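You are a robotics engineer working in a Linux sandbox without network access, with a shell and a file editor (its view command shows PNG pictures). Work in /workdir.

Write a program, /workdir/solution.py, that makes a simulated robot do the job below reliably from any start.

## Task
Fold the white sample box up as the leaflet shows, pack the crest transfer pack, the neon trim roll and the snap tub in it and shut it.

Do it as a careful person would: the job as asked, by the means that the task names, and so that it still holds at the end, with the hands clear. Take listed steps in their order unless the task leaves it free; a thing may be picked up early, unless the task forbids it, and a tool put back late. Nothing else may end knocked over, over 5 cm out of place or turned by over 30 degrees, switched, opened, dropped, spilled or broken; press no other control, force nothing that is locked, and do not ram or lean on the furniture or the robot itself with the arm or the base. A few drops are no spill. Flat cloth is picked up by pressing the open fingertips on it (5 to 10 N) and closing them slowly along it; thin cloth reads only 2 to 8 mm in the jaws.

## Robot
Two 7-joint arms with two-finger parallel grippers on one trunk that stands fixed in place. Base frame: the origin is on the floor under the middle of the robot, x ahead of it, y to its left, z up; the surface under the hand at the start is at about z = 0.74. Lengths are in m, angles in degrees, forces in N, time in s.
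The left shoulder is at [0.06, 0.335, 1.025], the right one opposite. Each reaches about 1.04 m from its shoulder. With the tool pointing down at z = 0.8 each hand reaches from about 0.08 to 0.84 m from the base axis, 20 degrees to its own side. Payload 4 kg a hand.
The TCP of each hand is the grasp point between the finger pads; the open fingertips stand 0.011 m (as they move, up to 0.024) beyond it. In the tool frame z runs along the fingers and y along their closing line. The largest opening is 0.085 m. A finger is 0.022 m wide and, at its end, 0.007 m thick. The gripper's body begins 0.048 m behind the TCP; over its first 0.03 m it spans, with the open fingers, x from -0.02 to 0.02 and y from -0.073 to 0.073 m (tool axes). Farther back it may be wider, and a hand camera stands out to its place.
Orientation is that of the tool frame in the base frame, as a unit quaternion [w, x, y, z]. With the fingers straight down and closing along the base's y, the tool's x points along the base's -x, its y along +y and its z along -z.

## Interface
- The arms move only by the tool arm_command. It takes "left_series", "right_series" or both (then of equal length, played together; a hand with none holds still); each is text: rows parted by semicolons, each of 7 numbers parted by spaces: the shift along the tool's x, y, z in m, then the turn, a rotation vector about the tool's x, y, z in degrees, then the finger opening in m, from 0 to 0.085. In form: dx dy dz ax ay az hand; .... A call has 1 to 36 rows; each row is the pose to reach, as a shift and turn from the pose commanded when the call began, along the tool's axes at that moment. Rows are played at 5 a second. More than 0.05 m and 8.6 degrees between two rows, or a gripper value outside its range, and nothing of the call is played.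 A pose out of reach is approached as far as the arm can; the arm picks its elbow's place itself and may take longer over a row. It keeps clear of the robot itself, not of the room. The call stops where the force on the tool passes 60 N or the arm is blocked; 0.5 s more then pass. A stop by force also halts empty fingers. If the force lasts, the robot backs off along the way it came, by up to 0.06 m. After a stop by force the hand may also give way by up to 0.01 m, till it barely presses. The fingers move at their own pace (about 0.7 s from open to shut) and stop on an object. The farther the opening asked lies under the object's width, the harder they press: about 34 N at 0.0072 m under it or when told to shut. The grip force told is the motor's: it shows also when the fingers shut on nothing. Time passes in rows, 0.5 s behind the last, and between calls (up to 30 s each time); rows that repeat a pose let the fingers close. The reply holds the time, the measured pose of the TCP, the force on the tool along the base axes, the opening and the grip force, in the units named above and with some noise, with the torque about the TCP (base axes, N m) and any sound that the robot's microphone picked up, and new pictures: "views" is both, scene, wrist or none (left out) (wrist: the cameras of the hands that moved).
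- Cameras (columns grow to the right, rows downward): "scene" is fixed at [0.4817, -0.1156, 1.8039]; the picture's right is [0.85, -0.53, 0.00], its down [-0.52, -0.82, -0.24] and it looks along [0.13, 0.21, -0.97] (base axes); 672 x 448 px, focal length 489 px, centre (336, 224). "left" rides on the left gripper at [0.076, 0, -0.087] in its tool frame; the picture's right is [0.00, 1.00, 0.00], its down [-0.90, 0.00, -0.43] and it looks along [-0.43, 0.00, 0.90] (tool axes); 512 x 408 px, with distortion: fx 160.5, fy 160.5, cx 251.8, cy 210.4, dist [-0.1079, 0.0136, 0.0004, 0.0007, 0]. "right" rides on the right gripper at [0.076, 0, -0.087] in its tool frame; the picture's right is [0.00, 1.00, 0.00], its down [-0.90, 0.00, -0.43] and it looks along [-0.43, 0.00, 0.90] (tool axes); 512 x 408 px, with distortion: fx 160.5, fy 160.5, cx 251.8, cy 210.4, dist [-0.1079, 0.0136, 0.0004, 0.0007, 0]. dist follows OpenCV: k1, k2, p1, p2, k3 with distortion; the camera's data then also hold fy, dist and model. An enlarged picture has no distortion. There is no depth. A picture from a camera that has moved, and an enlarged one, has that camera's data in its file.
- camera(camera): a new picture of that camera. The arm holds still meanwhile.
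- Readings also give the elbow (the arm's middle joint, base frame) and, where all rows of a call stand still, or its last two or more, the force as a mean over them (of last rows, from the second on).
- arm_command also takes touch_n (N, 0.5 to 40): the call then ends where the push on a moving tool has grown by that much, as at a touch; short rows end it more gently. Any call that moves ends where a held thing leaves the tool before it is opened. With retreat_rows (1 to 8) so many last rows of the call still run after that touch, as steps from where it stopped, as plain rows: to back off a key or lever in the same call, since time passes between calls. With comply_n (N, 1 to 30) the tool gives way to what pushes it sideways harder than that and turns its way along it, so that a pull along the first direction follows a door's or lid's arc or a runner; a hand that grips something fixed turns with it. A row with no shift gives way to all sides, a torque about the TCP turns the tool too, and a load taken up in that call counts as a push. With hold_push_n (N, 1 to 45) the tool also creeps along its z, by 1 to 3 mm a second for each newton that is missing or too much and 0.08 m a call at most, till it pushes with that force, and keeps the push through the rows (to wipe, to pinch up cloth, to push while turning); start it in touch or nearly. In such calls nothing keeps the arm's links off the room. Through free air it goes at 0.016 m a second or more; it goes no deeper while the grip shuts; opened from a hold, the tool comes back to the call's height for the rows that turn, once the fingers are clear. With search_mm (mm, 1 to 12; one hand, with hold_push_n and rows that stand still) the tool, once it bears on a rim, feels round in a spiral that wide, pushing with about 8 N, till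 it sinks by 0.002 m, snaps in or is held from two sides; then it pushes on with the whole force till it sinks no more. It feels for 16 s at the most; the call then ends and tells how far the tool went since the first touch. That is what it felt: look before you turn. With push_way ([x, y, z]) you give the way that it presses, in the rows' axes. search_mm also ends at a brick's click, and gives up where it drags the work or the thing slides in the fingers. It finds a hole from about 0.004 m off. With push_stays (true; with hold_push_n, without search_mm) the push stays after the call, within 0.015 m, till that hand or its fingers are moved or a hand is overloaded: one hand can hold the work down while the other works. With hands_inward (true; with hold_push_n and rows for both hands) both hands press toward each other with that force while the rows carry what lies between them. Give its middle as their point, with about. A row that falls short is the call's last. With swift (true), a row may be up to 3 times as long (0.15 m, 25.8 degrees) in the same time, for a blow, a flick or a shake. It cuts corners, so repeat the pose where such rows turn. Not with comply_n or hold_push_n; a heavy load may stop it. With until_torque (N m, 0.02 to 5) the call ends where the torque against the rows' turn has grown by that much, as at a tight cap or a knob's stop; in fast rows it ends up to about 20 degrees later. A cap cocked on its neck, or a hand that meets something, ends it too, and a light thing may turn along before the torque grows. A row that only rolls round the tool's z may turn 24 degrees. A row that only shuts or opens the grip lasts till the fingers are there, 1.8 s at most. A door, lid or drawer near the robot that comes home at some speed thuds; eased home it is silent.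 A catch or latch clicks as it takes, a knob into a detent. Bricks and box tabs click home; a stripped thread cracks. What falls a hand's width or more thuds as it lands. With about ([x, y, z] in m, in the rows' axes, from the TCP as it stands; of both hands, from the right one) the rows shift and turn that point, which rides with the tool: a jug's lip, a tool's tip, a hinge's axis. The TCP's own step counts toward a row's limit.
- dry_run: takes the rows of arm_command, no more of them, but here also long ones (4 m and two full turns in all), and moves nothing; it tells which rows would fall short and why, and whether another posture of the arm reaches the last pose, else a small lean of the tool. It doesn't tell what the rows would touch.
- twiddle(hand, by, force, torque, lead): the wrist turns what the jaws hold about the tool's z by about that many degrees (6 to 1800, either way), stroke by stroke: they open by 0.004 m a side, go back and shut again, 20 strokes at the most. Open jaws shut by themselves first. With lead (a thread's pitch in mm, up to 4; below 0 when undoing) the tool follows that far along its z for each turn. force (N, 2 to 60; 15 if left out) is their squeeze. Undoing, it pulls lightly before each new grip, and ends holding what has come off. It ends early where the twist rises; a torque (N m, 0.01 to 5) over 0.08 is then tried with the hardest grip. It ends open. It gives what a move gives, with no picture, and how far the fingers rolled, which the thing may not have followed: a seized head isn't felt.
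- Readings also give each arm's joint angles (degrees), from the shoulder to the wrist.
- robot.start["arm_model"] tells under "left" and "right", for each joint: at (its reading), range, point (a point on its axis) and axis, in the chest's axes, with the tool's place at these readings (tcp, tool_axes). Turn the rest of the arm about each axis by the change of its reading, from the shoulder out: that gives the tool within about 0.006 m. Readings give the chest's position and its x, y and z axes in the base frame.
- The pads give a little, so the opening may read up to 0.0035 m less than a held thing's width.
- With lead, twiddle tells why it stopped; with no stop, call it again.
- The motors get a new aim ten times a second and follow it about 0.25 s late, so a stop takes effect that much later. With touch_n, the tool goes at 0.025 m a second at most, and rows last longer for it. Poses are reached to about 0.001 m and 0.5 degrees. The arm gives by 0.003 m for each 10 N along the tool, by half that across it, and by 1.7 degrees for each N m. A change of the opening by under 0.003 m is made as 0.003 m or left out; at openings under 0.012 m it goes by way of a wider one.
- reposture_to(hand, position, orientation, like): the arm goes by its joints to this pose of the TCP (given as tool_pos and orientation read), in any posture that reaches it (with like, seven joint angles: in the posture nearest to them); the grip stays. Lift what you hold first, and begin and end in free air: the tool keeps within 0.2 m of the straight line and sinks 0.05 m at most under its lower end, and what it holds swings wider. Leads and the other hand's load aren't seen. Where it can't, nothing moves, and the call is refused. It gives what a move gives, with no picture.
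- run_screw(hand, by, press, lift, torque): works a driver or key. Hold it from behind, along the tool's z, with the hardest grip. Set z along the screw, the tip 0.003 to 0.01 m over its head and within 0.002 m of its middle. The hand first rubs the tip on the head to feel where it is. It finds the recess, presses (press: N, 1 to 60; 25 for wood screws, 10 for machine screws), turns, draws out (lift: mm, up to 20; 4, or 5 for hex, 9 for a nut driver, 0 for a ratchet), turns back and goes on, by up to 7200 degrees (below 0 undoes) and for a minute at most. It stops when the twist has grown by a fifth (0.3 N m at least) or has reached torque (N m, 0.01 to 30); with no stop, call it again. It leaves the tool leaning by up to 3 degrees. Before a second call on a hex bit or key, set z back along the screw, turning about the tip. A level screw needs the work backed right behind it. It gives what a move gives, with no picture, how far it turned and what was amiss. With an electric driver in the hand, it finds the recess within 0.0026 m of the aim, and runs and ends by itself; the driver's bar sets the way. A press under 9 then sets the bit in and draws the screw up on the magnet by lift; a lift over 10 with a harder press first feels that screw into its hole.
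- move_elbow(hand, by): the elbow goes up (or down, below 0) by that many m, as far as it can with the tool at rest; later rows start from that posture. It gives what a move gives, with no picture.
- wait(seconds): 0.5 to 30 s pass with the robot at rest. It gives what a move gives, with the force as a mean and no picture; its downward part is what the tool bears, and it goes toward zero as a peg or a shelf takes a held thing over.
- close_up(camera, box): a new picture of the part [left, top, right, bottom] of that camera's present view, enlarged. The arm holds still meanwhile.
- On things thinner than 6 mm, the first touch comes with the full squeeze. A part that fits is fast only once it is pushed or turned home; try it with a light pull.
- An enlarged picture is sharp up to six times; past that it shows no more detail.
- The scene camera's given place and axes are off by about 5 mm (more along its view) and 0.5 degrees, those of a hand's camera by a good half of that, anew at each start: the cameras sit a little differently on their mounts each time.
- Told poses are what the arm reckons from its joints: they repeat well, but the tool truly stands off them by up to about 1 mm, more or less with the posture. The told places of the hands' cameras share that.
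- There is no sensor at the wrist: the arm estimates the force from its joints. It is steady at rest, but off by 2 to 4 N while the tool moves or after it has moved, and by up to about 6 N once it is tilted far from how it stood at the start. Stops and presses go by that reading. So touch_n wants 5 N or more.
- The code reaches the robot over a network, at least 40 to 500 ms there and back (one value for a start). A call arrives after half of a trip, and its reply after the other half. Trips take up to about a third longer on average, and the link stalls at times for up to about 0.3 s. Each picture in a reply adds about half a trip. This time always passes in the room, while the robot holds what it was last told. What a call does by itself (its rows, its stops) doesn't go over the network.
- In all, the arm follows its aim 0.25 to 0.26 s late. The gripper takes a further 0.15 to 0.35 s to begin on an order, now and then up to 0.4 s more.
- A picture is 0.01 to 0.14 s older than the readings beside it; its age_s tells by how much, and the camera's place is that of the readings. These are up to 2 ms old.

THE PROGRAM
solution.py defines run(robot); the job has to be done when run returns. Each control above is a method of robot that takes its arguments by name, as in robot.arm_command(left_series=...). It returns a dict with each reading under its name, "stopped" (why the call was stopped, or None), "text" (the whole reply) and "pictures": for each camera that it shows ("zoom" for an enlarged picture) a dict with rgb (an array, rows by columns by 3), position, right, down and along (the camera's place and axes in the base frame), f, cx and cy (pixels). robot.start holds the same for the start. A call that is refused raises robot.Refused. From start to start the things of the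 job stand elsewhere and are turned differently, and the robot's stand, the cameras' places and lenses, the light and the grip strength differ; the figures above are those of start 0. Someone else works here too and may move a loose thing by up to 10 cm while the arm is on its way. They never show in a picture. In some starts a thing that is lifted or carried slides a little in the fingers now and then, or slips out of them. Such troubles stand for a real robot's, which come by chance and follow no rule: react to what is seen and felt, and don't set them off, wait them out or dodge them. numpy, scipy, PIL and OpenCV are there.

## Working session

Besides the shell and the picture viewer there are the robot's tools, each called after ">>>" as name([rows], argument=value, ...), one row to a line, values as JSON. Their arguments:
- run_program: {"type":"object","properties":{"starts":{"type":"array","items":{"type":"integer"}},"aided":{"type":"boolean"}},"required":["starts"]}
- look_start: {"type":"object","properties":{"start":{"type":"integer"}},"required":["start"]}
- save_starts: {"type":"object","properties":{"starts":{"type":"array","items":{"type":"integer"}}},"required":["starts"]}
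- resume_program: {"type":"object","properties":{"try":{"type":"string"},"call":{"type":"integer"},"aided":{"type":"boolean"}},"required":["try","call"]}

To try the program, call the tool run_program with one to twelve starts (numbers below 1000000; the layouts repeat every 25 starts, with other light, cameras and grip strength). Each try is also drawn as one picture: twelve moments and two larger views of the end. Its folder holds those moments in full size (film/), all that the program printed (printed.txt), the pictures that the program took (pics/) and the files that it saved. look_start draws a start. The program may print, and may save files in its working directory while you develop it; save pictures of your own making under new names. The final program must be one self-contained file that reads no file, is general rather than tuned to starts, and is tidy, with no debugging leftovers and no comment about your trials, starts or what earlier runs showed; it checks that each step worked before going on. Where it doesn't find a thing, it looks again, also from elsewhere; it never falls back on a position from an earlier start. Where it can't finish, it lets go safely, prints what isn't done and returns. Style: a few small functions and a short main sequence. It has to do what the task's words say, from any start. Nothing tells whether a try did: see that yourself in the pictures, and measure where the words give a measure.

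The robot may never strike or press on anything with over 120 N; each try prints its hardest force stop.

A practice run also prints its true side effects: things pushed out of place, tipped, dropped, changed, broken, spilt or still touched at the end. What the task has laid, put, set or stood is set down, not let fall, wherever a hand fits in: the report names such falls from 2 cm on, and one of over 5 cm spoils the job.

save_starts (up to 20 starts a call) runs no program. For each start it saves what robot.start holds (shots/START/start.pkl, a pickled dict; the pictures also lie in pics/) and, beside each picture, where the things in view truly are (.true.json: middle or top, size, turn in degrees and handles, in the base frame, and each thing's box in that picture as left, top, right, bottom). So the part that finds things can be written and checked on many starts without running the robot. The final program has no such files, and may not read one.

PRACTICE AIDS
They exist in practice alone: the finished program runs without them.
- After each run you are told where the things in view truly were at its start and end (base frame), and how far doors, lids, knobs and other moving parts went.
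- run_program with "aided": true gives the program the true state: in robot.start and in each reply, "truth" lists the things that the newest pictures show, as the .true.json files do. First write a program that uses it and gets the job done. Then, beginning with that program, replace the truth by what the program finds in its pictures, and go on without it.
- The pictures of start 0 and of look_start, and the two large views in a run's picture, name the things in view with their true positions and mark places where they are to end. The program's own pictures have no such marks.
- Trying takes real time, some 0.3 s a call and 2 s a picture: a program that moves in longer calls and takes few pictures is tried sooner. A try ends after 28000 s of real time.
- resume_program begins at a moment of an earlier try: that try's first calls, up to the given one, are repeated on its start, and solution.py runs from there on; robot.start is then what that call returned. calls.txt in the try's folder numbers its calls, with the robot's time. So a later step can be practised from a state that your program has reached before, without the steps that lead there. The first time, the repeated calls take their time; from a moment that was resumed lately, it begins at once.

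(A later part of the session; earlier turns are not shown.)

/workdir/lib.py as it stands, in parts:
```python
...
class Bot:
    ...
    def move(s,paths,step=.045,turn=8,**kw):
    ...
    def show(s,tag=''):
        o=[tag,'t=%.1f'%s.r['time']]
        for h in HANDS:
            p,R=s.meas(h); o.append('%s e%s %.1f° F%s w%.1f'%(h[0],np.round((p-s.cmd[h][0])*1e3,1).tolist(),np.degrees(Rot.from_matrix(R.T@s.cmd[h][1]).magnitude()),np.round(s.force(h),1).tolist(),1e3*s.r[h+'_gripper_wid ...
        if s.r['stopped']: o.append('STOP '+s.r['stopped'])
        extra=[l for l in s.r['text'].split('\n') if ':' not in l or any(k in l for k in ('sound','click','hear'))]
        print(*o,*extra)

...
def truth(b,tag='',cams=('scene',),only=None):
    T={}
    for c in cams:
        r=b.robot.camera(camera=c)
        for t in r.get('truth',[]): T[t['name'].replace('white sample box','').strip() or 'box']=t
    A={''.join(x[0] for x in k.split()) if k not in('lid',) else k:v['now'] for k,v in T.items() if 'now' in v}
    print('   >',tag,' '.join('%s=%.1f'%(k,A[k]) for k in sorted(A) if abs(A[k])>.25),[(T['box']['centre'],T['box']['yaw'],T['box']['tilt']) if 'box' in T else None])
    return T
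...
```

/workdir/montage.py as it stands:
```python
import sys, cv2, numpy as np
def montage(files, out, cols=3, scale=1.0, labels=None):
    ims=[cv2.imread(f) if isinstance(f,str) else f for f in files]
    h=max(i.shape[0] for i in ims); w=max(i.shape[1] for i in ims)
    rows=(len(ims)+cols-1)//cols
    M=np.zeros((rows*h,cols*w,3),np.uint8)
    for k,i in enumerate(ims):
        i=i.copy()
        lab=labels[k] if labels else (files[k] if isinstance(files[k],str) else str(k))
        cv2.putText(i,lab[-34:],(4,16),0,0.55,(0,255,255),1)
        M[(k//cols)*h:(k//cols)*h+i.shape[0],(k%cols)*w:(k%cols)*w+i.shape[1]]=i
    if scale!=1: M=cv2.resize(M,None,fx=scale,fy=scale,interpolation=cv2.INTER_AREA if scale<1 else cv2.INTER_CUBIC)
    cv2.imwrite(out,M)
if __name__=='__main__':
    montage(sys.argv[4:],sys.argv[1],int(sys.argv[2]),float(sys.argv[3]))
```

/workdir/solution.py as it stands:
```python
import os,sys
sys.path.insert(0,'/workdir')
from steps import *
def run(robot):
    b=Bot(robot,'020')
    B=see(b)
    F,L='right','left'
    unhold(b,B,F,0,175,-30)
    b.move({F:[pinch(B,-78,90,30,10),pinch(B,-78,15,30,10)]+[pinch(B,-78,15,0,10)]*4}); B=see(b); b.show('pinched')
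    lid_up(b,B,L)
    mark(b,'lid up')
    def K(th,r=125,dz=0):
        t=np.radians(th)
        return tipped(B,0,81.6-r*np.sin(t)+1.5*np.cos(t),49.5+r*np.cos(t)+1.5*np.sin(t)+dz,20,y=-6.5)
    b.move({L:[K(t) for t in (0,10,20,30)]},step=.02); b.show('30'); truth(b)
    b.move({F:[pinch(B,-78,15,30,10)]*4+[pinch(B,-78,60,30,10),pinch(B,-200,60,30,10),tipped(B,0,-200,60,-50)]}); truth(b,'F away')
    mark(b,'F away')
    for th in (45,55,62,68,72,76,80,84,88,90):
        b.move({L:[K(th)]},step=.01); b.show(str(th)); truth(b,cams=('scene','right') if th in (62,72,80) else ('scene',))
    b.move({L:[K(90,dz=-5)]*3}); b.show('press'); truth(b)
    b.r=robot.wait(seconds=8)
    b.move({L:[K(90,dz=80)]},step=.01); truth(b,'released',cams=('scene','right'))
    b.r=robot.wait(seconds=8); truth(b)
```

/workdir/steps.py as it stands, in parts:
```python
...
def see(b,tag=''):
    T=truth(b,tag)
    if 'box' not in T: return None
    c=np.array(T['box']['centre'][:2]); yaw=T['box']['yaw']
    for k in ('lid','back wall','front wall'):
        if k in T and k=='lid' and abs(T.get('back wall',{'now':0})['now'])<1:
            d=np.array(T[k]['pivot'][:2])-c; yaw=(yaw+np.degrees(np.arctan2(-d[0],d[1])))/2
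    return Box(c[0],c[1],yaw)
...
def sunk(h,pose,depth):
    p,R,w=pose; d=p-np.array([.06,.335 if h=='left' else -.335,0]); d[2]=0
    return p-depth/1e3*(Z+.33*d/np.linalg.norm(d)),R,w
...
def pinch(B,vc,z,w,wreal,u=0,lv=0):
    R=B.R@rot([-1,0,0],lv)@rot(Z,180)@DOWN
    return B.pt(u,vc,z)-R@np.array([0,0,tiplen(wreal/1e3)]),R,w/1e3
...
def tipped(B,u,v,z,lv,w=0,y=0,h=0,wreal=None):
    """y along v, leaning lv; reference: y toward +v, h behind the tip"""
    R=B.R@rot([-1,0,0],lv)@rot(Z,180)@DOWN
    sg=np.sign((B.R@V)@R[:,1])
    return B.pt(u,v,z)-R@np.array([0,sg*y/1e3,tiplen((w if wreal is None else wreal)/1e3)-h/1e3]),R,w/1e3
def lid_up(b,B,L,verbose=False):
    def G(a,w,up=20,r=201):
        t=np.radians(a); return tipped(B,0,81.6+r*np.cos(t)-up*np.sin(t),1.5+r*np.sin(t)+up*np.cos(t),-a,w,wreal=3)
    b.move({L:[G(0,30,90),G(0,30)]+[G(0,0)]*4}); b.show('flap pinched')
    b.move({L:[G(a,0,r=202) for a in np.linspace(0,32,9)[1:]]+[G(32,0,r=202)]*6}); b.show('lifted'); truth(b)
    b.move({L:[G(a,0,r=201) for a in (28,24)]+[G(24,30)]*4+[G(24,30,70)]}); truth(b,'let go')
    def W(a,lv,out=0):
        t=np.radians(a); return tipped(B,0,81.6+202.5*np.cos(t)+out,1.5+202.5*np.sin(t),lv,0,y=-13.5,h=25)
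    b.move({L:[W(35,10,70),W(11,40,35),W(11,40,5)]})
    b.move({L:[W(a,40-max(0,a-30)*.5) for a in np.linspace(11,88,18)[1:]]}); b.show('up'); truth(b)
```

>>> resume_program(try="020_start13", call=153, aided=true)

```text
start 13: the program ran to its end; ended at 394 s after 47 calls; force stops 0; side effects: none; picture: runs/022_start13/film.png
truly, at the start (base frame, m): white sample box middle [0.614, -0.073, 0.741], turned 20.0 degrees; crest transfer pack middle [0.612, 0.337, 0.751], turned 166.0 degrees; white sample box inside top [0.614, -0.071, 0.743], turned 20.0 degrees; neon trim roll middle [0.753, -0.322, 0.752], turned 47.0 degrees; snap tub middle [0.895, -0.268, 0.755], turned -104.0 degrees; white sample box left front ear middle [0.548, -0.212, 0.741], turned to -0.0 degrees (shut 90.0, open 0.0); white sample box inner wall middle [0.67, -0.223, 0.741], turned to 0.0 degrees (shut 90.0, open 0.0); white sample box wall top middle [0.66, -0.198, 0.741], turned to -0.0 degrees (shut 90.0, open 0.0); white sample box front wall middle [0.651, -0.172, 0.741], turned to -0.0 degrees (shut 90.0, open 0.0); white sample box lid middle [0.543, 0.121, 0.741], turned to -0.0 degrees (shut 90.0, open 0.0); white sample box lid flap middle [0.51, 0.211, 0.741], turned to 0.0 degrees (shut 90.0, open 0.0); white sample box left lid wing middle [0.448, 0.089, 0.741], turned to 0.0 degrees (shut 90.0, open 0.0); white sample box left side middle [0.511, -0.111, 0.741], turned to 0.0 degrees (shut 90.0, open 0.0); white sample box right lid wing middle [0.636, 0.158, 0.741], turned to 0.0 degrees (shut 90.0, open 0.0); white sample box back wall middle [0.578, 0.026, 0.741], turned to -0.0 degrees (shut 90.0, open 0.0); white sample box left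 back ear middle [0.474, -0.012, 0.741], turned to 0.0 degrees (shut 90.0, open 0.0)
truly, at the end (base frame, m): white sample box middle [0.569, -0.062, 0.741], turned 0.0 degrees; crest transfer pack middle [0.612, 0.337, 0.751], turned 166.0 degrees; neon trim roll middle [0.753, -0.322, 0.752], turned 47.0 degrees; snap tub middle [0.895, -0.268, 0.755], turned -104.0 degrees; white sample box wall top middle [0.569, -0.141, 0.79], turned to 80.9 degrees (shut 90.0, open 0.0); white sample box inner wall middle [0.569, -0.137, 0.767], turned to 98.1 degrees (shut 90.0, open 0.0); white sample box front wall middle [0.569, -0.144, 0.766], turned to 89.5 degrees (shut 90.0, open 0.0); white sample box left side middle [0.482, -0.062, 0.766], turned to 88.9 degrees (shut 90.0, open 0.0); white sample box right side middle [0.656, -0.063, 0.766], turned to 88.9 degrees (shut 90.0, open 0.0); white sample box right back ear middle [0.63, 0.016, 0.766], turned to 89.8 degrees (shut 90.0, open 0.0); white sample box left back ear middle [0.51, 0.016, 0.766], turned to 89.5 degrees (shut 90.0, open 0.0); white sample box back wall middle [0.57, 0.043, 0.743], turned to 4.3 degrees (shut 90.0, open 0.0); white sample box lid middle [0.57, 0.144, 0.75], turned to -0.8 degrees (shut 90.0, open 0.0); white sample box right lid wing middle [0.652, 0.145, 0.768], turned to 90.8 degrees (shut 90.0, open 0.0); white sample box left lid wing middle [0.486, 0.146, 0.768], turned to 83.4 degrees (shut 90.0, open 0.0); white sample box lid flap middle [0.57, 0.216, 0.774], turned to 96.0 degrees (shut 90.0, open 0.0)
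truly, parts that move: white sample box left front ear turns from 90 (shut) to 0 (open) degrees: -0 at the start, -0 to -0 on the way, -0 at the end; white sample box inner wall turns from 90 (shut) to 0 (open) degrees: 0 at the start, 0 to 99.7 on the way, 98.1 at the end; white sample box wall top turns from 90 (shut) to 0 (open) degrees: -0 at the start, -0 to 80.9 on the way, 80.9 at the end; white sample box front wall turns from 90 (shut) to 0 (open) degrees: -0 at the start, -0 to 89.5 on the way, 89.5 at the end; white sample box lid turns from 90 (shut) to 0 (open) degrees: -0 at the start, -1.7 to 11.7 on the way, -0.8 at the end; white sample box lid flap turns from 90 (shut) to 0 (open) degrees: 0 at the start, 0 to 108.6 on the way, 96 at the end; white sample box left lid wing turns from 90 (shut) to 0 (open) degrees: 0 at the start, 0 to 83.5 on the way, 83.4 at the end; white sample box left side turns from 90 (shut) to 0 (open) degrees: 0 at the start, 0 to 88.9 on the way, 88.9 at the end
] 0.3° F[1.6, 0.0, 0.1] w0.0 r e[0.3, 0.1, 0.1] 0.4° F[1.5, 1.6, -2.0] w0.0
   >  bw=4.3 fw=89.5 iw=98.1 lbe=89.5 lf=96.0 lid=-0.8 llw=83.4 ls=88.9 rbe=89.8 rlw=90.8 rs=88.9 wt=80.9 [([0.569, -0.062, 0.741], 0.0, 0)]
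68 t=362.6 l e[0.0, 0.5, -0.1] 0.3° F[1.4, 0.7, 1.8] w0.0 r e[0.2, 0.1, 0.1] 0.4° F[1.4, 1.7, -1.9] w0.0
   >  bw=4.3 fw=89.5 iw=98.1 lbe=89.5 lf=96.0 lid=-0.8 llw=83.4 ls=88.9 rbe=89.8 rlw=90.8 rs=88.9 wt=80.9 [([0.569, -0.062, 0.741], 0.0, 0)]
72 t=363.9 l e[0.3, 0.1, -0.0] 0.3° F[1.1, 0.8, 1.2] w0.0 r e[0.2, 0.1, 0.1] 0.4° F[1.6, 1.7, -2.0] w0.0
   >  bw=4.3 fw=89.5 iw=98.1 lbe=89.5 lf=96.0 lid=-0.8 llw=83.4 ls=88.9 rbe=89.8 rlw=90.8 rs=88.9 wt=80.9 [([0.569, -0.062, 0.741], 0.0, 0)]
76 t=365.5 l e[0.3, 0.2, 0.6] 0.3° F[1.0, 1.0, 1.4] w0.0 r e[0.2, 0.1, 0.1] 0.4° F[1.4, 1.6, -1.9] w0.0
   >  bw=4.3 fw=89.5 iw=98.1 lbe=89.5 lf=96.0 lid=-0.8 llw=83.4 ls=88.9 rbe=89.8 rlw=90.8 rs=88.9 wt=80.9 [([0.569, -0.062, 0.741], 0.0, 0)]
80 t=366.8 l e[0.2, 0.3, 0.7] 0.3° F[1.5, 1.4, 1.2] w0.0 r e[0.2, 0.1, -0.0] 0.4° F[1.5, 1.6, -1.9] w0.0
   >  bw=4.3 fw=89.5 iw=98.1 lbe=89.5 lf=96.0 lid=-0.8 llw=83.4 ls=88.9 rbe=89.8 rlw=90.8 rs=88.9 wt=80.9 [([0.569, -0.062, 0.741], 0.0, 0)]
84 t=368.4 l e[-0.3, -0.0, 0.4] 0.3° F[1.6, -0.1, 0.7] w0.0 r e[0.3, 0.1, -0.0] 0.4° F[1.4, 1.8, -2.0] w0.0
   >  bw=4.3 fw=89.5 iw=98.1 lbe=89.5 lf=96.0 lid=-0.8 llw=83.4 ls=88.9 rbe=89.8 rlw=90.8 rs=88.9 wt=80.9 [([0.569, -0.062, 0.741], 0.0, 0)]
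88 t=369.6 l e[0.6, 0.1, 0.5] 0.2° F[2.5, -0.6, 0.5] w0.0 r e[0.2, 0.1, -0.0] 0.4° F[1.5, 1.7, -1.9] w0.0
   >  bw=4.3 fw=89.5 iw=98.1 lbe=89.5 lf=96.0 lid=-0.8 llw=83.4 ls=88.9 rbe=89.8 rlw=90.8 rs=88.9 wt=80.9 [([0.569, -0.062, 0.741], 0.0, 0)]
90 t=370.9 l e[0.5, 0.5, 0.1] 0.3° F[2.4, -0.4, 1.4] w0.0 r e[0.2, 0.1, 0.1] 0.4° F[1.4, 1.8, -1.9] w0.0
   >  bw=4.3 fw=89.5 iw=98.1 lbe=89.5 lf=96.0 lid=-0.8 llw=83.4 ls=88.9 rbe=89.8 rlw=90.8 rs=88.9 wt=80.9 [([0.569, -0.062, 0.741], 0.0, 0)]
press t=372.6 l e[-0.1, 0.2, 0.5] 0.3° F[2.8, -0.5, 1.0] w0.0 r e[0.2, 0.1, 0.1] 0.4° F[1.4, 1.7, -1.9] w0.0
   >  bw=4.3 fw=89.5 iw=98.1 lbe=89.5 lf=96.0 lid=-0.8 llw=83.4 ls=88.9 rbe=89.8 rlw=90.8 rs=88.9 wt=80.9 [([0.569, -0.062, 0.741], 0.0, 0)]
   > released bw=4.3 fw=89.5 iw=98.1 lbe=89.5 lf=96.0 lid=-0.8 llw=83.4 ls=88.9 rbe=89.8 rlw=90.8 rs=88.9 wt=80.9 [([0.569, -0.062, 0.741], 0.0, 0)]
   >  bw=4.3 fw=89.5 iw=98.1 lbe=89.5 lf=96.0 lid=-0.8 llw=83.4 ls=88.9 rbe=89.8 rlw=90.8 rs=88.9 wt=80.9 [([0.569, -0.062, 0.741], 0.0, 0)]
```

```bash
cd /workdir; cat runs/022_start13/printed.txt | cut -c1-200 | head -24;  python montage.py view/m0.png 2 1 $(ls runs/022_start13/pics/*right.png)
```

```text
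   >  iw=98.5 lbe=89.6 lf=96.0 llw=83.5 ls=88.7 rbe=89.9 rlw=90.8 rs=88.7 wt=80.6 [([0.57, -0.064, 0.742], 0.0, 0)]
   >  iw=99.6 lbe=89.5 lf=96.0 llw=83.5 ls=88.7 rbe=89.8 rlw=90.8 rs=88.7 wt=80.9 [([0.57, -0.062, 0.742], 0.0, 0)]
pinched t=328.6 l e[-0.0, -0.2, -1.5] 0.2° F[0.5, 0.1, 0.0] w39.9 r e[0.1, 1.0, -1.0] 0.3° F[0.2, 0.8, 0.7] w9.2
flap pinched t=335.0 l e[-0.4, -0.3, -0.2] 0.2° F[0.7, -0.5, 0.0] w2.6 r e[0.1, 1.0, -1.0] 0.3° F[0.5, 1.6, -0.1] w9.2
lifted t=338.5 l e[0.4, 0.7, -0.4] 0.4° F[2.1, 0.1, 0.6] w3.3 r e[0.3, 0.2, -0.7] 0.6° F[-0.8, 0.9, -0.9] w9.2
   >  bw=20.9 iw=99.6 lbe=89.5 lf=88.1 lid=11.7 llw=83.5 ls=88.9 rbe=89.8 rlw=90.8 rs=88.9 wt=80.9 [([0.57, -0.063, 0.744], 0.0, 1)]
   > let go bw=2.7 iw=99.6 lbe=89.5 lf=89.7 lid=-1.6 llw=83.4 ls=88.9 rbe=89.8 rlw=90.8 rs=88.8 wt=80.9 [([0.57, -0.063, 0.742], 0.0, 0)]
up t=348.9 l e[0.7, 0.5, -0.3] 0.3° F[1.3, 0.2, -0.4] w0.0 r e[0.0, 0.2, -0.9] 0.3° F[0.9, 0.4, -0.9] w9.2
   >  bw=4.5 iw=99.7 lbe=89.5 lf=96.0 lid=-0.6 llw=83.4 ls=88.9 rbe=89.8 rlw=90.8 rs=88.9 wt=80.8 [([0.57, -0.063, 0.742], 0.0, 0)]
== MARK lid up t=348.9
30 t=351.5 l e[0.9, 0.8, -0.3] 0.3° F[0.8, 1.3, 0.8] w0.0 r e[0.1, 0.1, -0.7] 0.3° F[0.8, 1.2, -0.1] w9.2
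   >  bw=4.3 iw=99.7 lbe=89.5 lf=96.0 lid=-0.7 llw=83.4 ls=88.9 rbe=89.8 rlw=90.8 rs=88.9 wt=80.8 [([0.57, -0.063, 0.742], 0.0, 0)]
   > F away bw=4.3 fw=89.5 iw=98.1 lbe=89.5 lid=-0.8 llw=83.4 ls=88.9 rbe=89.8 rlw=90.8 rs=88.9 wt=80.9 [([0.569, -0.062, 0.741], 0.0, 0)]
== MARK F away t=355.6
45 t=357.5 l e[0.3, 0.6, 0.1] 0.3° F[0.0, -0.3, -0.4] w0.0 r e[0.3, 0.0, 0.1] 0.4° F[1.4, 1.6, -2.0] w0.0
   >  bw=4.3 fw=89.5 iw=98.1 lbe=89.5 lid=-0.8 llw=83.4 ls=88.9 rbe=89.8 rlw=90.8 rs=88.9 wt=80.9 [([0.569, -0.062, 0.741], 0.0, 0)]
55 t=359.2 l e[-0.1, -0.0, -0.3] 0.3° F[1.9, 1.3, 1.0] w0.0 r e[0.2, 0.1, 0.1] 0.4° F[1.3, 1.7, -2.0] w0.0
   >  bw=4.3 fw=89.5 iw=98.1 lbe=89.5 lid=-0.8 llw=83.4 ls=88.9 rbe=89.8 rlw=90.8 rs=88.9 wt=80.9 [([0.569, -0.062, 0.741], 0.0, 0)]
62 t=360.7 l e[0.6, 0.2, 0.1] 0.3° F[1.6, 0.0, 0.1] w0.0 r e[0.3, 0.1, 0.1] 0.4° F[1.5, 1.6, -2.0] w0.0
   >  bw=4.3 fw=89.5 iw=98.1 lbe=89.5 lf=96.0 lid=-0.8 llw=83.4 ls=88.9 rbe=89.8 rlw=90.8 rs=88.9 wt=80.9 [([0.569, -0.062, 0.741], 0.0, 0)]
68 t=362.6 l e[0.0, 0.5, -0.1] 0.3° F[1.4, 0.7, 1.8] w0.0 r e[0.2, 0.1, 0.1] 0.4° F[1.4, 1.7, -1.9] w0.0
   >  bw=4.3 fw=89.5 iw=98.1 lbe=89.5 lf=96.0 lid=-0.8 llw=83.4 ls=88.9 rbe=89.8 rlw=90.8 rs=88.9 wt=80.9 [([0.569, -0.062, 0.741], 0.0, 0)]
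72 t=363.9 l e[0.3, 0.1, -0.0] 0.3° F[1.1, 0.8, 1.2] w0.0 r e[0.2, 0.1, 0.1] 0.4° F[1.6, 1.7, -2.0] w0.0
   >  bw=4.3 fw=89.5 iw=98.1 lbe=89.5 lf=96.0 lid=-0.8 llw=83.4 ls=88.9 rbe=89.8 rlw=90.8 rs=88.9 wt=80.9 [([0.569, -0.062, 0.741], 0.0, 0)]
```

View /workdir/view/m0.png

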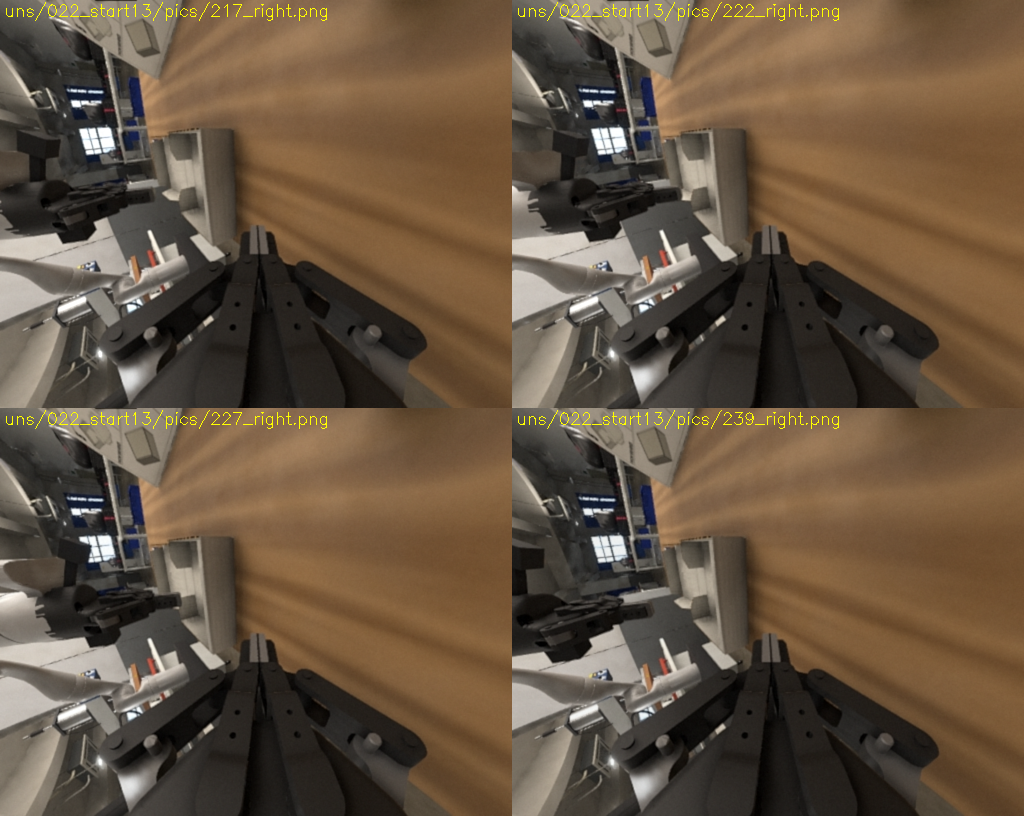

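```bash
cd /workdir; python - <<'EOF'
s=open('steps.py').read()
s=s[:s.index("def lid_up(")]+'''def lid_pt(bw,lid,along,up):
    a=np.radians(bw); t=np.radians(bw+lid)
    return 81.6+48*np.cos(a)+along*np.cos(t)-up*np.sin(t),1.5+48*np.sin(a)+along*np.sin(t)+up*np.cos(t)
def lid_up(b,B,L,verbose=False):
    def G(k,w,up=20):
        bw,lid,lean=48*k,17*k,-45*k
        v,z=lid_pt(bw,lid,153,0); t=np.radians(lean)
        return tipped(B,0,v+up*np.sin(t),z+up*np.cos(t),lean,w,wreal=3)
    b.move({L:[G(0,30,90),G(0,30)]+[G(0,0)]*4}); b.show('flap pinched')
    b.move({L:[G(k,0) for k in np.linspace(0,1,13)[1:]]+[G(1,0)]*20}); b.show('lifted'); truth(b)
    b.move({L:[G(k,0) for k in (.9,.8,.7,.6,.5)]+[G(.5,40)]*4+[G(.5,40,70)]}); truth(b,'let go')
    def W(a,lv,out=0):
        t=np.radians(a); return tipped(B,0,81.6+201*np.cos(t)+out,1.5+201*np.sin(t),lv,0,y=-13.5,h=25)
    b.move({L:[W(50,0,150),W(40,30,130),W(14,40,35),W(14,40,5)]})
    b.move({L:[W(a,40-max(0,a-30)*.5) for a in np.linspace(14,94,18)[1:]]}); b.show('up'); truth(b)
'''
open('steps.py','w').write(s)
s=open('solution.py').read()
s=s.replace("b.move({F:[pinch(B,-78,90,30,10),pinch(B,-78,15,30,10)]+[pinch(B,-78,15,0,10)]*4}); B=see(b); b.show('pinched')",
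"T=lambda v,z: tipped(B,0,v,z,-40,y=-6.5)\n    b.move({F:[T(-79,90),T(-79,54),sunk(F,T(-79,51),10),sunk(F,T(-79,51),10)]}); B=see(b); b.show('pinched')")
s=s.replace("b.move({F:[pinch(B,-78,15,30,10)]*4+[pinch(B,-78,60,30,10),pinch(B,-200,60,30,10),tipped(B,0,-200,60,-50)]})","b.move({F:[T(-79,58),tipped(B,0,-200,60,-50)]})")
open('solution.py','w').write(s)
EOF
```

```text
(no output)
```

>>> resume_program(try="020_start13", call=153, aided=true)

```text
start 13: the program ran to its end; ended at 396 s after 47 calls; force stops 0; side effects: none; picture: runs/023_start13/film.png
truly, at the start (base frame, m): white sample box middle [0.614, -0.073, 0.741], turned 20.0 degrees; crest transfer pack middle [0.612, 0.337, 0.751], turned 166.0 degrees; white sample box inside top [0.614, -0.071, 0.743], turned 20.0 degrees; neon trim roll middle [0.753, -0.322, 0.752], turned 47.0 degrees; snap tub middle [0.895, -0.268, 0.755], turned -104.0 degrees; white sample box left front ear middle [0.548, -0.212, 0.741], turned to -0.0 degrees (shut 90.0, open 0.0); white sample box inner wall middle [0.67, -0.223, 0.741], turned to 0.0 degrees (shut 90.0, open 0.0); white sample box wall top middle [0.66, -0.198, 0.741], turned to -0.0 degrees (shut 90.0, open 0.0); white sample box front wall middle [0.651, -0.172, 0.741], turned to -0.0 degrees (shut 90.0, open 0.0); white sample box lid middle [0.543, 0.121, 0.741], turned to -0.0 degrees (shut 90.0, open 0.0); white sample box lid flap middle [0.51, 0.211, 0.741], turned to 0.0 degrees (shut 90.0, open 0.0); white sample box left lid wing middle [0.448, 0.089, 0.741], turned to 0.0 degrees (shut 90.0, open 0.0); white sample box left side middle [0.511, -0.111, 0.741], turned to 0.0 degrees (shut 90.0, open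 0.0); white sample box right lid wing middle [0.636, 0.158, 0.741], turned to 0.0 degrees (shut 90.0, open 0.0); white sample box back wall middle [0.578, 0.026, 0.741], turned to -0.0 degrees (shut 90.0, open 0.0); white sample box left back ear middle [0.474, -0.012, 0.741], turned to 0.0 degrees (shut 90.0, open 0.0)
truly, at the end (base frame, m): white sample box middle [0.567, -0.362, 0.741], turned 0.0 degrees; crest transfer pack middle [0.612, 0.337, 0.751], turned 166.0 degrees; white sample box inside top [0.567, -0.36, 0.743], turned 0.0 degrees; neon trim roll middle [0.753, -0.322, 0.752], turned 47.0 degrees; snap tub middle [0.895, -0.268, 0.755], turned -104.0 degrees; white sample box lid flap middle [0.568, -0.136, 0.883], turned to 86.2 degrees (shut 90.0, open 0.0); white sample box back wall middle [0.567, -0.26, 0.755], turned to 32.6 degrees (shut 90.0, open 0.0); white sample box right back ear middle [0.627, -0.284, 0.766], turned to 89.4 degrees (shut 90.0, open 0.0); white sample box left back ear middle [0.507, -0.283, 0.766], turned to 89.2 degrees (shut 90.0, open 0.0); white sample box lid middle [0.568, -0.182, 0.818], turned to 8.2 degrees (shut 90.0, open 0.0); white sample box right lid wing middle [0.649, -0.192, 0.834], turned to 90.7 degrees (shut 90.0, open 0.0); white sample box right side middle [0.654, -0.362, 0.766], turned to 88.8 degrees (shut 90.0, open 0.0); white sample box left lid wing middle [0.484, -0.191, 0.833], turned to 83.4 degrees (shut 90.0, open 0.0); white sample box left side middle [0.48, -0.361, 0.766], turned to 88.8 degrees (shut 90.0, open 0.0); white sample box wall top middle [0.566, -0.44, 0.79], turned to 80.7 degrees (shut 90.0, open 0.0); white sample box inner wall middle [0.566, -0.437, 0.767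], turned to 98.3 degrees (shut 90.0, open 0.0)
truly, parts that move: white sample box left front ear turns from 90 (shut) to 0 (open) degrees: -0 at the start, -0 to -0 on the way, -0 at the end; white sample box inner wall turns from 90 (shut) to 0 (open) degrees: 0 at the start, 0 to 98.5 on the way, 98.3 at the end; white sample box wall top turns from 90 (shut) to 0 (open) degrees: -0 at the start, -0 to 80.7 on the way, 80.7 at the end; white sample box front wall turns from 90 (shut) to 0 (open) degrees: -0 at the start, -0 to 89.8 on the way, 89.5 at the end; white sample box lid turns from 90 (shut) to 0 (open) degrees: -0 at the start, -0.6 to 28.1 on the way, 8.2 at the end; white sample box lid flap turns from 90 (shut) to 0 (open) degrees: 0 at the start, 0 to 96 on the way, 86.2 at the end; white sample box left lid wing turns from 90 (shut) to 0 (open) degrees: 0 at the start, 0 to 83.5 on the way, 83.4 at the end; white sample box left side turns from 90 (shut) to 0 (open) degrees: 0 at the start, 0 to 88.8 on the way, 88.8 at the end
9.6 rlw=90.7 rs=88.8 wt=80.7 [([0.57, -0.323, 0.741], 0.0, 0)]
62 t=362.3 l e[0.3, 0.5, -0.2] 0.3° F[1.5, 0.6, 0.9] w0.0 r e[0.3, 0.5, 0.2] 0.2° F[0.1, 1.3, -1.7] w0.0
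   >  bw=34.5 iw=98.3 lbe=89.3 lf=82.7 lid=8.5 llw=83.5 ls=88.8 rbe=89.6 rlw=90.7 rs=88.8 wt=80.7 [([0.57, -0.323, 0.741], 0.0, 0)]
68 t=364.1 l e[0.8, 1.5, 0.4] 0.4° F[1.1, 1.3, 1.7] w0.0 r e[0.3, 0.5, 0.2] 0.2° F[0.2, 1.4, -1.7] w0.0
   >  bw=34.8 iw=98.3 lbe=89.3 lf=85.3 lid=8.5 llw=83.4 ls=88.8 rbe=89.6 rlw=90.7 rs=88.8 wt=80.7 [([0.57, -0.324, 0.741], 0.0, 0)]
72 t=365.4 l e[0.3, 1.0, 0.2] 0.4° F[1.0, 1.1, 1.2] w0.0 r e[0.3, 0.5, 0.2] 0.2° F[0.2, 1.4, -1.7] w0.0
   >  bw=33.6 iw=98.3 lbe=89.3 lf=86.2 lid=8.6 llw=83.4 ls=88.8 rbe=89.6 rlw=90.7 rs=88.8 wt=80.7 [([0.569, -0.335, 0.741], 0.0, 0)]
76 t=367.0 l e[0.1, 0.7, -0.1] 0.4° F[1.9, 0.7, 1.4] w0.0 r e[0.3, 0.5, 0.2] 0.2° F[0.3, 1.3, -1.6] w0.0
   >  bw=33.6 iw=98.3 lbe=89.3 lf=86.2 lid=8.6 llw=83.4 ls=88.8 rbe=89.6 rlw=90.7 rs=88.8 wt=80.7 [([0.568, -0.344, 0.741], 0.0, 0)]
80 t=368.3 l e[0.2, 0.9, 0.2] 0.5° F[1.8, -0.3, 1.4] w0.0 r e[0.3, 0.5, 0.2] 0.2° F[0.1, 1.4, -1.6] w0.0
   >  bw=33.2 iw=98.3 lbe=89.3 lf=86.2 lid=8.5 llw=83.4 ls=88.8 rbe=89.5 rlw=90.7 rs=88.8 wt=80.7 [([0.568, -0.349, 0.741], 0.0, 0)]
84 t=370.1 l e[-0.1, 0.6, -0.3] 0.4° F[1.3, -1.0, 1.3] w0.0 r e[0.3, 0.5, 0.2] 0.2° F[0.1, 1.3, -1.6] w0.0
   >  bw=33.0 iw=98.3 lbe=89.2 lf=86.2 lid=8.4 llw=83.4 ls=88.8 rbe=89.5 rlw=90.7 rs=88.8 wt=80.7 [([0.567, -0.354, 0.741], 0.0, 0)]
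88 t=371.4 l e[0.0, 0.5, -0.1] 0.4° F[1.4, -0.9, 1.3] w0.0 r e[0.3, 0.5, 0.2] 0.2° F[0.2, 1.4, -1.6] w0.0
   >  bw=32.7 iw=98.3 lbe=89.2 lf=86.2 lid=8.3 llw=83.4 ls=88.8 rbe=89.4 rlw=90.7 rs=88.8 wt=80.7 [([0.567, -0.358, 0.741], 0.0, 0)]
90 t=372.8 l e[-0.1, 0.7, 0.0] 0.3° F[1.9, -1.1, 1.3] w0.0 r e[0.3, 0.5, 0.2] 0.2° F[0.2, 1.3, -1.5] w0.0
   >  bw=32.7 iw=98.3 lbe=89.2 lf=86.2 lid=8.3 llw=83.4 ls=88.8 rbe=89.4 rlw=90.7 rs=88.8 wt=80.7 [([0.567, -0.36, 0.741], 0.0, 0)]
press t=374.5 l e[0.2, 0.6, -0.4] 0.3° F[1.6, -0.4, 1.4] w0.0 r e[0.3, 0.5, 0.2] 0.2° F[0.2, 1.4, -1.6] w0.0
   >  bw=32.6 iw=98.3 lbe=89.2 lf=86.2 lid=8.2 llw=83.4 ls=88.8 rbe=89.4 rlw=90.7 rs=88.8 wt=80.7 [([0.567, -0.362, 0.741], 0.0, 0)]
   > released bw=32.6 iw=98.3 lbe=89.2 lf=86.2 lid=8.2 llw=83.4 ls=88.8 rbe=89.4 rlw=90.7 rs=88.8 wt=80.7 [([0.567, -0.362, 0.741], 0.0, 0)]
   >  bw=32.6 iw=98.3 lbe=89.2 lf=86.2 lid=8.2 llw=83.4 ls=88.8 rbe=89.4 rlw=90.7 rs=88.8 wt=80.7 [([0.567, -0.362, 0.741], 0.0, 0)]
```

```bash
cd /workdir; cat runs/023_start13/printed.txt | cut -c1-200 | head -20;  python montage.py view/m0.png 2 1 $(ls runs/023_start13/pics/*right.png)
```

```text
   >  iw=98.5 lbe=89.6 lf=96.0 llw=83.5 ls=88.7 rbe=89.9 rlw=90.8 rs=88.7 wt=80.6 [([0.57, -0.064, 0.742], 0.0, 0)]
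   >  fw=89.5 iw=98.5 lbe=89.6 lf=96.0 llw=83.5 ls=88.7 rbe=89.9 rlw=90.8 rs=88.7 wt=80.6 [([0.57, -0.064, 0.742], 0.0, 0)]
pinched t=327.0 l e[-0.2, 0.2, -1.4] 0.2° F[0.8, -0.1, 0.2] w39.9 r e[1.7, 0.6, 6.8] 0.3° F[0.0, 0.8, 14.2] w0.0
flap pinched t=332.6 l e[-0.1, 0.1, -0.7] 0.2° F[1.6, -0.7, 1.0] w2.6 r e[1.7, 0.6, 6.7] 0.4° F[0.2, 1.0, 14.4] w0.0
lifted t=339.8 l e[0.7, 1.3, -0.2] 0.6° F[0.5, 2.6, 1.5] w2.6 r e[1.8, 0.4, 6.7] 0.4° F[-0.3, 0.6, 14.0] w0.0
   >  bw=50.6 fw=89.5 iw=98.4 lbe=89.6 lf=71.4 lid=13.4 llw=83.5 ls=88.8 rbe=89.9 rlw=90.8 rs=88.8 wt=80.6 [([0.57, -0.064, 0.741], 0.0, 0)]
   > let go fw=89.5 iw=98.3 lbe=89.6 lf=82.0 lid=-0.6 llw=83.5 ls=88.8 rbe=89.9 rlw=90.8 rs=88.8 wt=80.7 [([0.57, -0.065, 0.741], 0.0, 0)]
up t=352.3 l e[0.4, 1.4, 0.3] 0.2° F[2.8, 0.1, -0.3] w0.0 r e[1.7, 0.4, 6.8] 0.3° F[1.3, 0.8, 13.8] w0.0
   >  bw=87.3 fw=89.8 iw=98.3 lbe=89.6 lf=82.0 lid=9.5 llw=83.5 ls=88.8 rlw=90.8 rs=88.8 wt=80.7 [([0.57, -0.065, 0.742], 0.0, 0)]
== MARK lid up t=352.3
30 t=355.0 l e[0.1, 0.8, -0.5] 0.4° F[1.4, 2.7, 1.6] w0.0 r e[1.7, 0.4, 6.8] 0.3° F[1.7, 0.4, 13.4] w0.0
   >  bw=90.5 fw=89.7 iw=98.3 lbe=90.0 lf=82.0 lid=28.1 llw=83.5 ls=88.8 rbe=90.0 rlw=90.8 rs=88.8 wt=80.7 [([0.57, -0.065, 0.742], 0.0, 0)]
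   > F away bw=86.0 fw=89.5 iw=98.3 lbe=89.5 lf=82.0 lid=18.3 llw=83.5 ls=88.8 rbe=89.8 rlw=90.8 rs=88.8 wt=80.7 [([0.57, -0.102, 0.742], 0.0, 0)]
== MARK F away t=356.9
45 t=358.8 l e[0.8, 0.7, -0.0] 0.4° F[1.9, 2.0, 0.7] w0.0 r e[0.3, 0.5, 0.2] 0.2° F[0.1, 1.2, -1.7] w0.0
   >  bw=37.3 fw=89.5 iw=98.3 lbe=89.3 lf=82.7 lid=9.3 ls=88.8 rbe=89.6 rlw=90.7 rs=88.8 wt=80.7 [([0.571, -0.294, 0.741], 1.0, 0)]
55 t=360.8 l e[0.0, 0.5, -0.6] 0.3° F[2.0, 0.3, 0.0] w0.0 r e[0.3, 0.4, 0.2] 0.2° F[0.2, 1.4, -1.7] w0.0
   >  bw=33.6 iw=98.3 lbe=89.3 lf=82.7 lid=8.5 llw=83.5 ls=88.8 rbe=89.6 rlw=90.7 rs=88.8 wt=80.7 [([0.57, -0.323, 0.741], 0.0, 0)]
62 t=362.3 l e[0.3, 0.5, -0.2] 0.3° F[1.5, 0.6, 0.9] w0.0 r e[0.3, 0.5, 0.2] 0.2° F[0.1, 1.3, -1.7] w0.0
   >  bw=34.5 iw=98.3 lbe=89.3 lf=82.7 lid=8.5 llw=83.5 ls=88.8 rbe=89.6 rlw=90.7 rs=88.8 wt=80.7 [([0.57, -0.323, 0.741], 0.0, 0)]
```

View /workdir/view/m0.png

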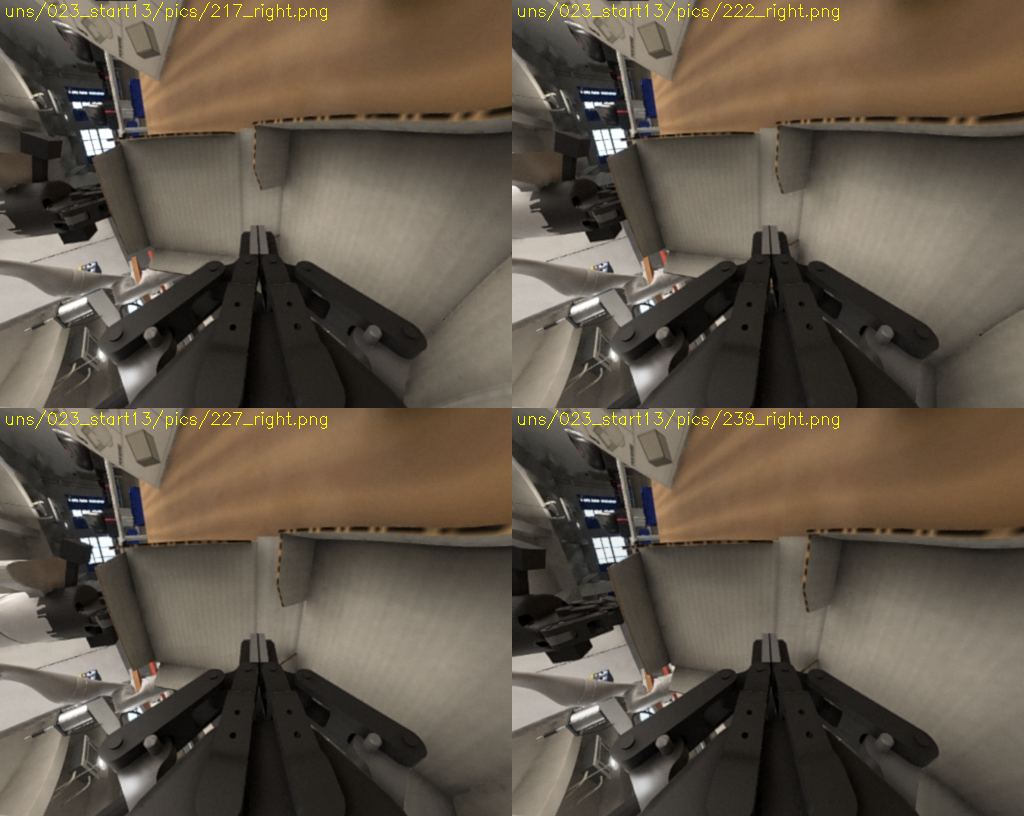

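```bash
cd /workdir; grep -n " 35[25]\.[0-9]" runs/023_start13/calls.txt
cat > solution.py <<'EOF'
import os,sys
sys.path.insert(0,'/workdir')
from steps import *
def run(robot):
    b=Bot(robot,'023')
    B=see(b)
    F,L='right','left'
    T=lambda v,z: tipped(B,0,v,z,-40,y=-6.5)
    def K(th,r=125,dz=0):
        t=np.radians(th)
        return tipped(B,0,81.6-r*np.sin(t)+1.5*np.cos(t),49.5+r*np.cos(t)+1.5*np.sin(t)+dz,20,y=-6.5)
    for th in (45,55,62,68,72,76,79):
        b.move({L:[K(th)]},step=.01); b.show(str(th)); truth(b,cams=('scene','right') if th in (68,76) else ('scene',))
    b.move({F:[T(-79,54),T(-95,58),tipped(B,0,-200,60,-50)]}); truth(b,'F away',cams=('scene','right'))
    for th in (84,88,90):
        b.move({L:[K(th)]},step=.01); b.show(str(th)); truth(b)
    b.move({L:[K(90,dz=-5)]*3}); b.show('press'); truth(b)
    b.r=robot.wait(seconds=8)
    b.move({L:[K(90,dz=80)]},step=.01); truth(b,'released',cams=('scene','right'))
    b.r=robot.wait(seconds=8); truth(b)
EOF
```

```text
164:164 352.3 s arm_command
165:165 352.6 s camera
166:166 355.0 s arm_command
167:167 355.2 s camera
```

>>> resume_program(try="023_start13", call=167, aided=true)

```text
start 13: the program ran to its end; ended at 396 s after 34 calls; force stops 0; side effects: sample box lid is still touched; picture: runs/024_start13/film.png
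truly, at the start (base frame, m): white sample box middle [0.614, -0.073, 0.741], turned 20.0 degrees; crest transfer pack middle [0.612, 0.337, 0.751], turned 166.0 degrees; white sample box inside top [0.614, -0.071, 0.743], turned 20.0 degrees; neon trim roll middle [0.753, -0.322, 0.752], turned 47.0 degrees; snap tub middle [0.895, -0.268, 0.755], turned -104.0 degrees; white sample box left front ear middle [0.548, -0.212, 0.741], turned to -0.0 degrees (shut 90.0, open 0.0); white sample box inner wall middle [0.67, -0.223, 0.741], turned to 0.0 degrees (shut 90.0, open 0.0); white sample box wall top middle [0.66, -0.198, 0.741], turned to -0.0 degrees (shut 90.0, open 0.0); white sample box front wall middle [0.651, -0.172, 0.741], turned to -0.0 degrees (shut 90.0, open 0.0); white sample box lid middle [0.543, 0.121, 0.741], turned to -0.0 degrees (shut 90.0, open 0.0); white sample box lid flap middle [0.51, 0.211, 0.741], turned to 0.0 degrees (shut 90.0, open 0.0); white sample box left lid wing middle [0.448, 0.089, 0.741], turned to 0.0 degrees (shut 90.0, open 0.0); white sample box left side middle [0.511, -0.111, 0.741], turned to 0.0 degrees (shut 90.0, open 0.0); white sample box right lid wing middle [0.636, 0.158, 0.741], turned to 0.0 degrees (shut 90.0, open 0.0); white sample box back wall middle [0.578, 0.026, 0.741], turned to -0.0 degrees (shut 90.0, open 0.0); white sample box left back ear middle [0.474, -0.012, 0.741], turned to 0.0 degrees (shut 90.0, open 0.0)
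truly, at the end (base frame, m): white sample box middle [0.57, -0.066, 0.742], turned -1.0 degrees; crest transfer pack middle [0.612, 0.337, 0.751], turned 166.0 degrees; neon trim roll middle [0.753, -0.322, 0.752], turned 47.0 degrees; snap tub middle [0.895, -0.268, 0.755], turned -104.0 degrees; white sample box lid flap middle [0.568, -0.128, 0.872], turned to 28.9 degrees (shut 90.0, open 0.0); white sample box lid middle [0.57, -0.044, 0.83], turned to 64.8 degrees (shut 90.0, open 0.0); white sample box wall top middle [0.568, -0.145, 0.79], turned to 87.3 degrees (shut 90.0, open 0.0); white sample box right lid wing middle [0.652, -0.058, 0.816], turned to 90.2 degrees (shut 90.0, open 0.0); white sample box left lid wing middle [0.487, -0.055, 0.816], turned to 86.9 degrees (shut 90.0, open 0.0); white sample box inner wall middle [0.568, -0.141, 0.766], turned to 91.8 degrees (shut 90.0, open 0.0); white sample box front wall middle [0.568, -0.148, 0.766], turned to 89.4 degrees (shut 90.0, open 0.0); white sample box right side middle [0.656, -0.068, 0.766], turned to 89.1 degrees (shut 90.0, open 0.0); white sample box left side middle [0.483, -0.065, 0.766], turned to 89.1 degrees (shut 90.0, open 0.0); white sample box back wall middle [0.571, 0.018, 0.765], turned to 83.0 degrees (shut 90.0, open 0.0); white sample box right back ear middle [0.631, 0.011, 0.766], turned to 89.0 degrees (shut 90.0, open 0.0); white sample box left back ear middle [0.511, 0.013, 0.766], turned to 89.0 degrees (shut 90.0, open 0.0)
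truly, parts that move: white sample box left front ear turns from 90 (shut) to 0 (open) degrees: -0 at the start, -0 to -0 on the way, -0 at the end; white sample box inner wall turns from 90 (shut) to 0 (open) degrees: 0 at the start, 0 to 98.5 on the way, 91.8 at the end; white sample box wall top turns from 90 (shut) to 0 (open) degrees: -0 at the start, -0 to 87.3 on the way, 87.3 at the end; white sample box front wall turns from 90 (shut) to 0 (open) degrees: -0 at the start, -0 to 89.7 on the way, 89.4 at the end; white sample box lid turns from 90 (shut) to 0 (open) degrees: -0 at the start, -0.6 to 88.2 on the way, 64.8 at the end; white sample box lid flap turns from 90 (shut) to 0 (open) degrees: 0 at the start, 0 to 96 on the way, 28.9 at the end; white sample box left lid wing turns from 90 (shut) to 0 (open) degrees: 0 at the start, 0 to 87.6 on the way, 86.9 at the end; white sample box left side turns from 90 (shut) to 0 (open) degrees: 0 at the start, 0 to 89.1 on the way, 89.1 at the end
86.7 ls=88.8 rbe=90.0 rlw=90.8 rs=88.8 wt=80.7 [([0.57, -0.065, 0.741], 0.0, 0)]
68 t=362.0 l e[0.2, 3.0, 4.0] 0.3° F[-0.5, 4.8, 6.9] w0.0 r e[1.8, 0.0, 6.8] 0.4° F[2.0, -0.3, 12.8] w0.0
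   >  bw=90.5 fw=89.5 iw=98.2 lbe=90.1 lf=81.8 lid=65.1 llw=86.8 ls=88.8 rbe=90.1 rlw=90.8 rs=88.8 wt=80.8 [([0.57, -0.065, 0.741], 0.0, 0)]
72 t=363.6 l e[1.1, 4.6, 11.4] 0.3° F[-5.6, 11.0, 17.9] w0.0 r e[2.4, -1.3, 6.3] 0.4° F[1.1, -0.9, 10.6] w0.0
   >  bw=90.5 fw=89.4 iw=97.1 lbe=90.1 lf=81.6 lid=65.2 llw=86.8 ls=88.8 rbe=90.1 rlw=90.8 rs=88.8 wt=82.0 [([0.571, -0.066, 0.741], -1.0, 0)]
76 t=365.0 l e[2.5, 5.3, 19.5] 0.5° F[-7.7, 14.9, 28.3] w0.0 r e[3.7, -3.4, 6.0] 0.7° F[2.9, -2.4, 9.0] w0.0
   >  bw=90.5 fw=89.3 iw=95.0 lbe=90.1 lf=81.3 lid=65.4 llw=86.9 ls=88.8 rbe=90.1 rlw=90.8 rs=88.8 wt=84.1 [([0.573, -0.068, 0.741], -1.0, 0)]
79 t=366.6 l e[2.5, 6.6, 25.6] 0.7° F[-9.7, 19.0, 36.4] w0.0 r e[3.7, -3.5, 5.6] 0.8° F[2.7, -2.7, 8.4] w0.0
   >  bw=90.5 fw=89.3 iw=92.8 lbe=90.1 lf=81.3 lid=65.5 llw=87.0 ls=88.9 rbe=90.1 rlw=90.8 rs=88.9 wt=86.3 [([0.573, -0.068, 0.741], -1.0, 0)]
   > F away bw=90.3 fw=89.4 lbe=89.8 lf=34.3 lid=79.4 llw=87.4 ls=89.0 rbe=89.8 rlw=90.2 rs=89.0 wt=87.3 [([0.569, -0.066, 0.741], -1.0, 0)]
84 t=370.5 l e[0.1, 0.9, 0.3] 0.4° F[1.5, -0.7, 2.7] w0.0 r e[-0.1, 0.8, -0.4] 0.2° F[2.7, 1.6, -2.0] w0.0
   >  bw=90.5 fw=89.4 lbe=90.0 lf=34.3 lid=84.6 llw=87.5 ls=89.0 rbe=90.0 rlw=90.2 rs=89.0 wt=87.3 [([0.57, -0.066, 0.741], -1.0, 0)]
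88 t=371.8 l e[0.6, 0.8, 3.6] 0.5° F[0.2, 0.2, 7.3] w0.0 r e[-0.2, 0.8, -0.3] 0.2° F[2.7, 1.7, -1.9] w0.0
   >  bw=90.5 fw=89.4 lbe=90.0 lf=23.0 lid=87.0 llw=87.6 ls=89.0 rbe=90.0 rlw=90.2 rs=89.0 wt=87.3 [([0.57, -0.066, 0.741], -1.0, 0)]
90 t=373.1 l e[0.8, 0.4, 6.3] 0.4° F[-0.5, 0.9, 9.6] w0.0 r e[-0.2, 0.8, -0.3] 0.2° F[2.6, 1.8, -2.0] w0.0
   >  bw=90.5 fw=89.4 lbe=90.0 lf=9.1 lid=87.9 llw=87.6 ls=89.0 rbe=90.0 rlw=90.2 rs=89.0 wt=87.3 [([0.57, -0.067, 0.741], -1.0, 0)]
press t=374.7 l e[1.0, 0.4, 10.3] 0.6° F[-0.9, 2.2, 15.2] w0.0 r e[-0.3, 0.8, -0.2] 0.2° F[2.6, 1.8, -2.0] w0.0
   >  bw=90.5 fw=89.4 lbe=90.0 lf=3.7 lid=88.2 llw=87.6 ls=89.1 rbe=90.0 rlw=90.2 rs=89.1 wt=87.3 [([0.57, -0.067, 0.741], -1.0, 0)]
   > released bw=83.0 fw=89.4 iw=91.8 lbe=89.0 lf=28.9 lid=64.8 llw=86.9 ls=89.1 rbe=89.0 rlw=90.2 rs=89.1 wt=87.3 [([0.57, -0.066, 0.742], -1.0, 0)]
   >  bw=83.0 fw=89.4 iw=91.8 lbe=89.0 lf=28.9 lid=64.8 llw=86.9 ls=89.1 rbe=89.0 rlw=90.2 rs=89.1 wt=87.3 [([0.57, -0.066, 0.742], -1.0, 0)]
```

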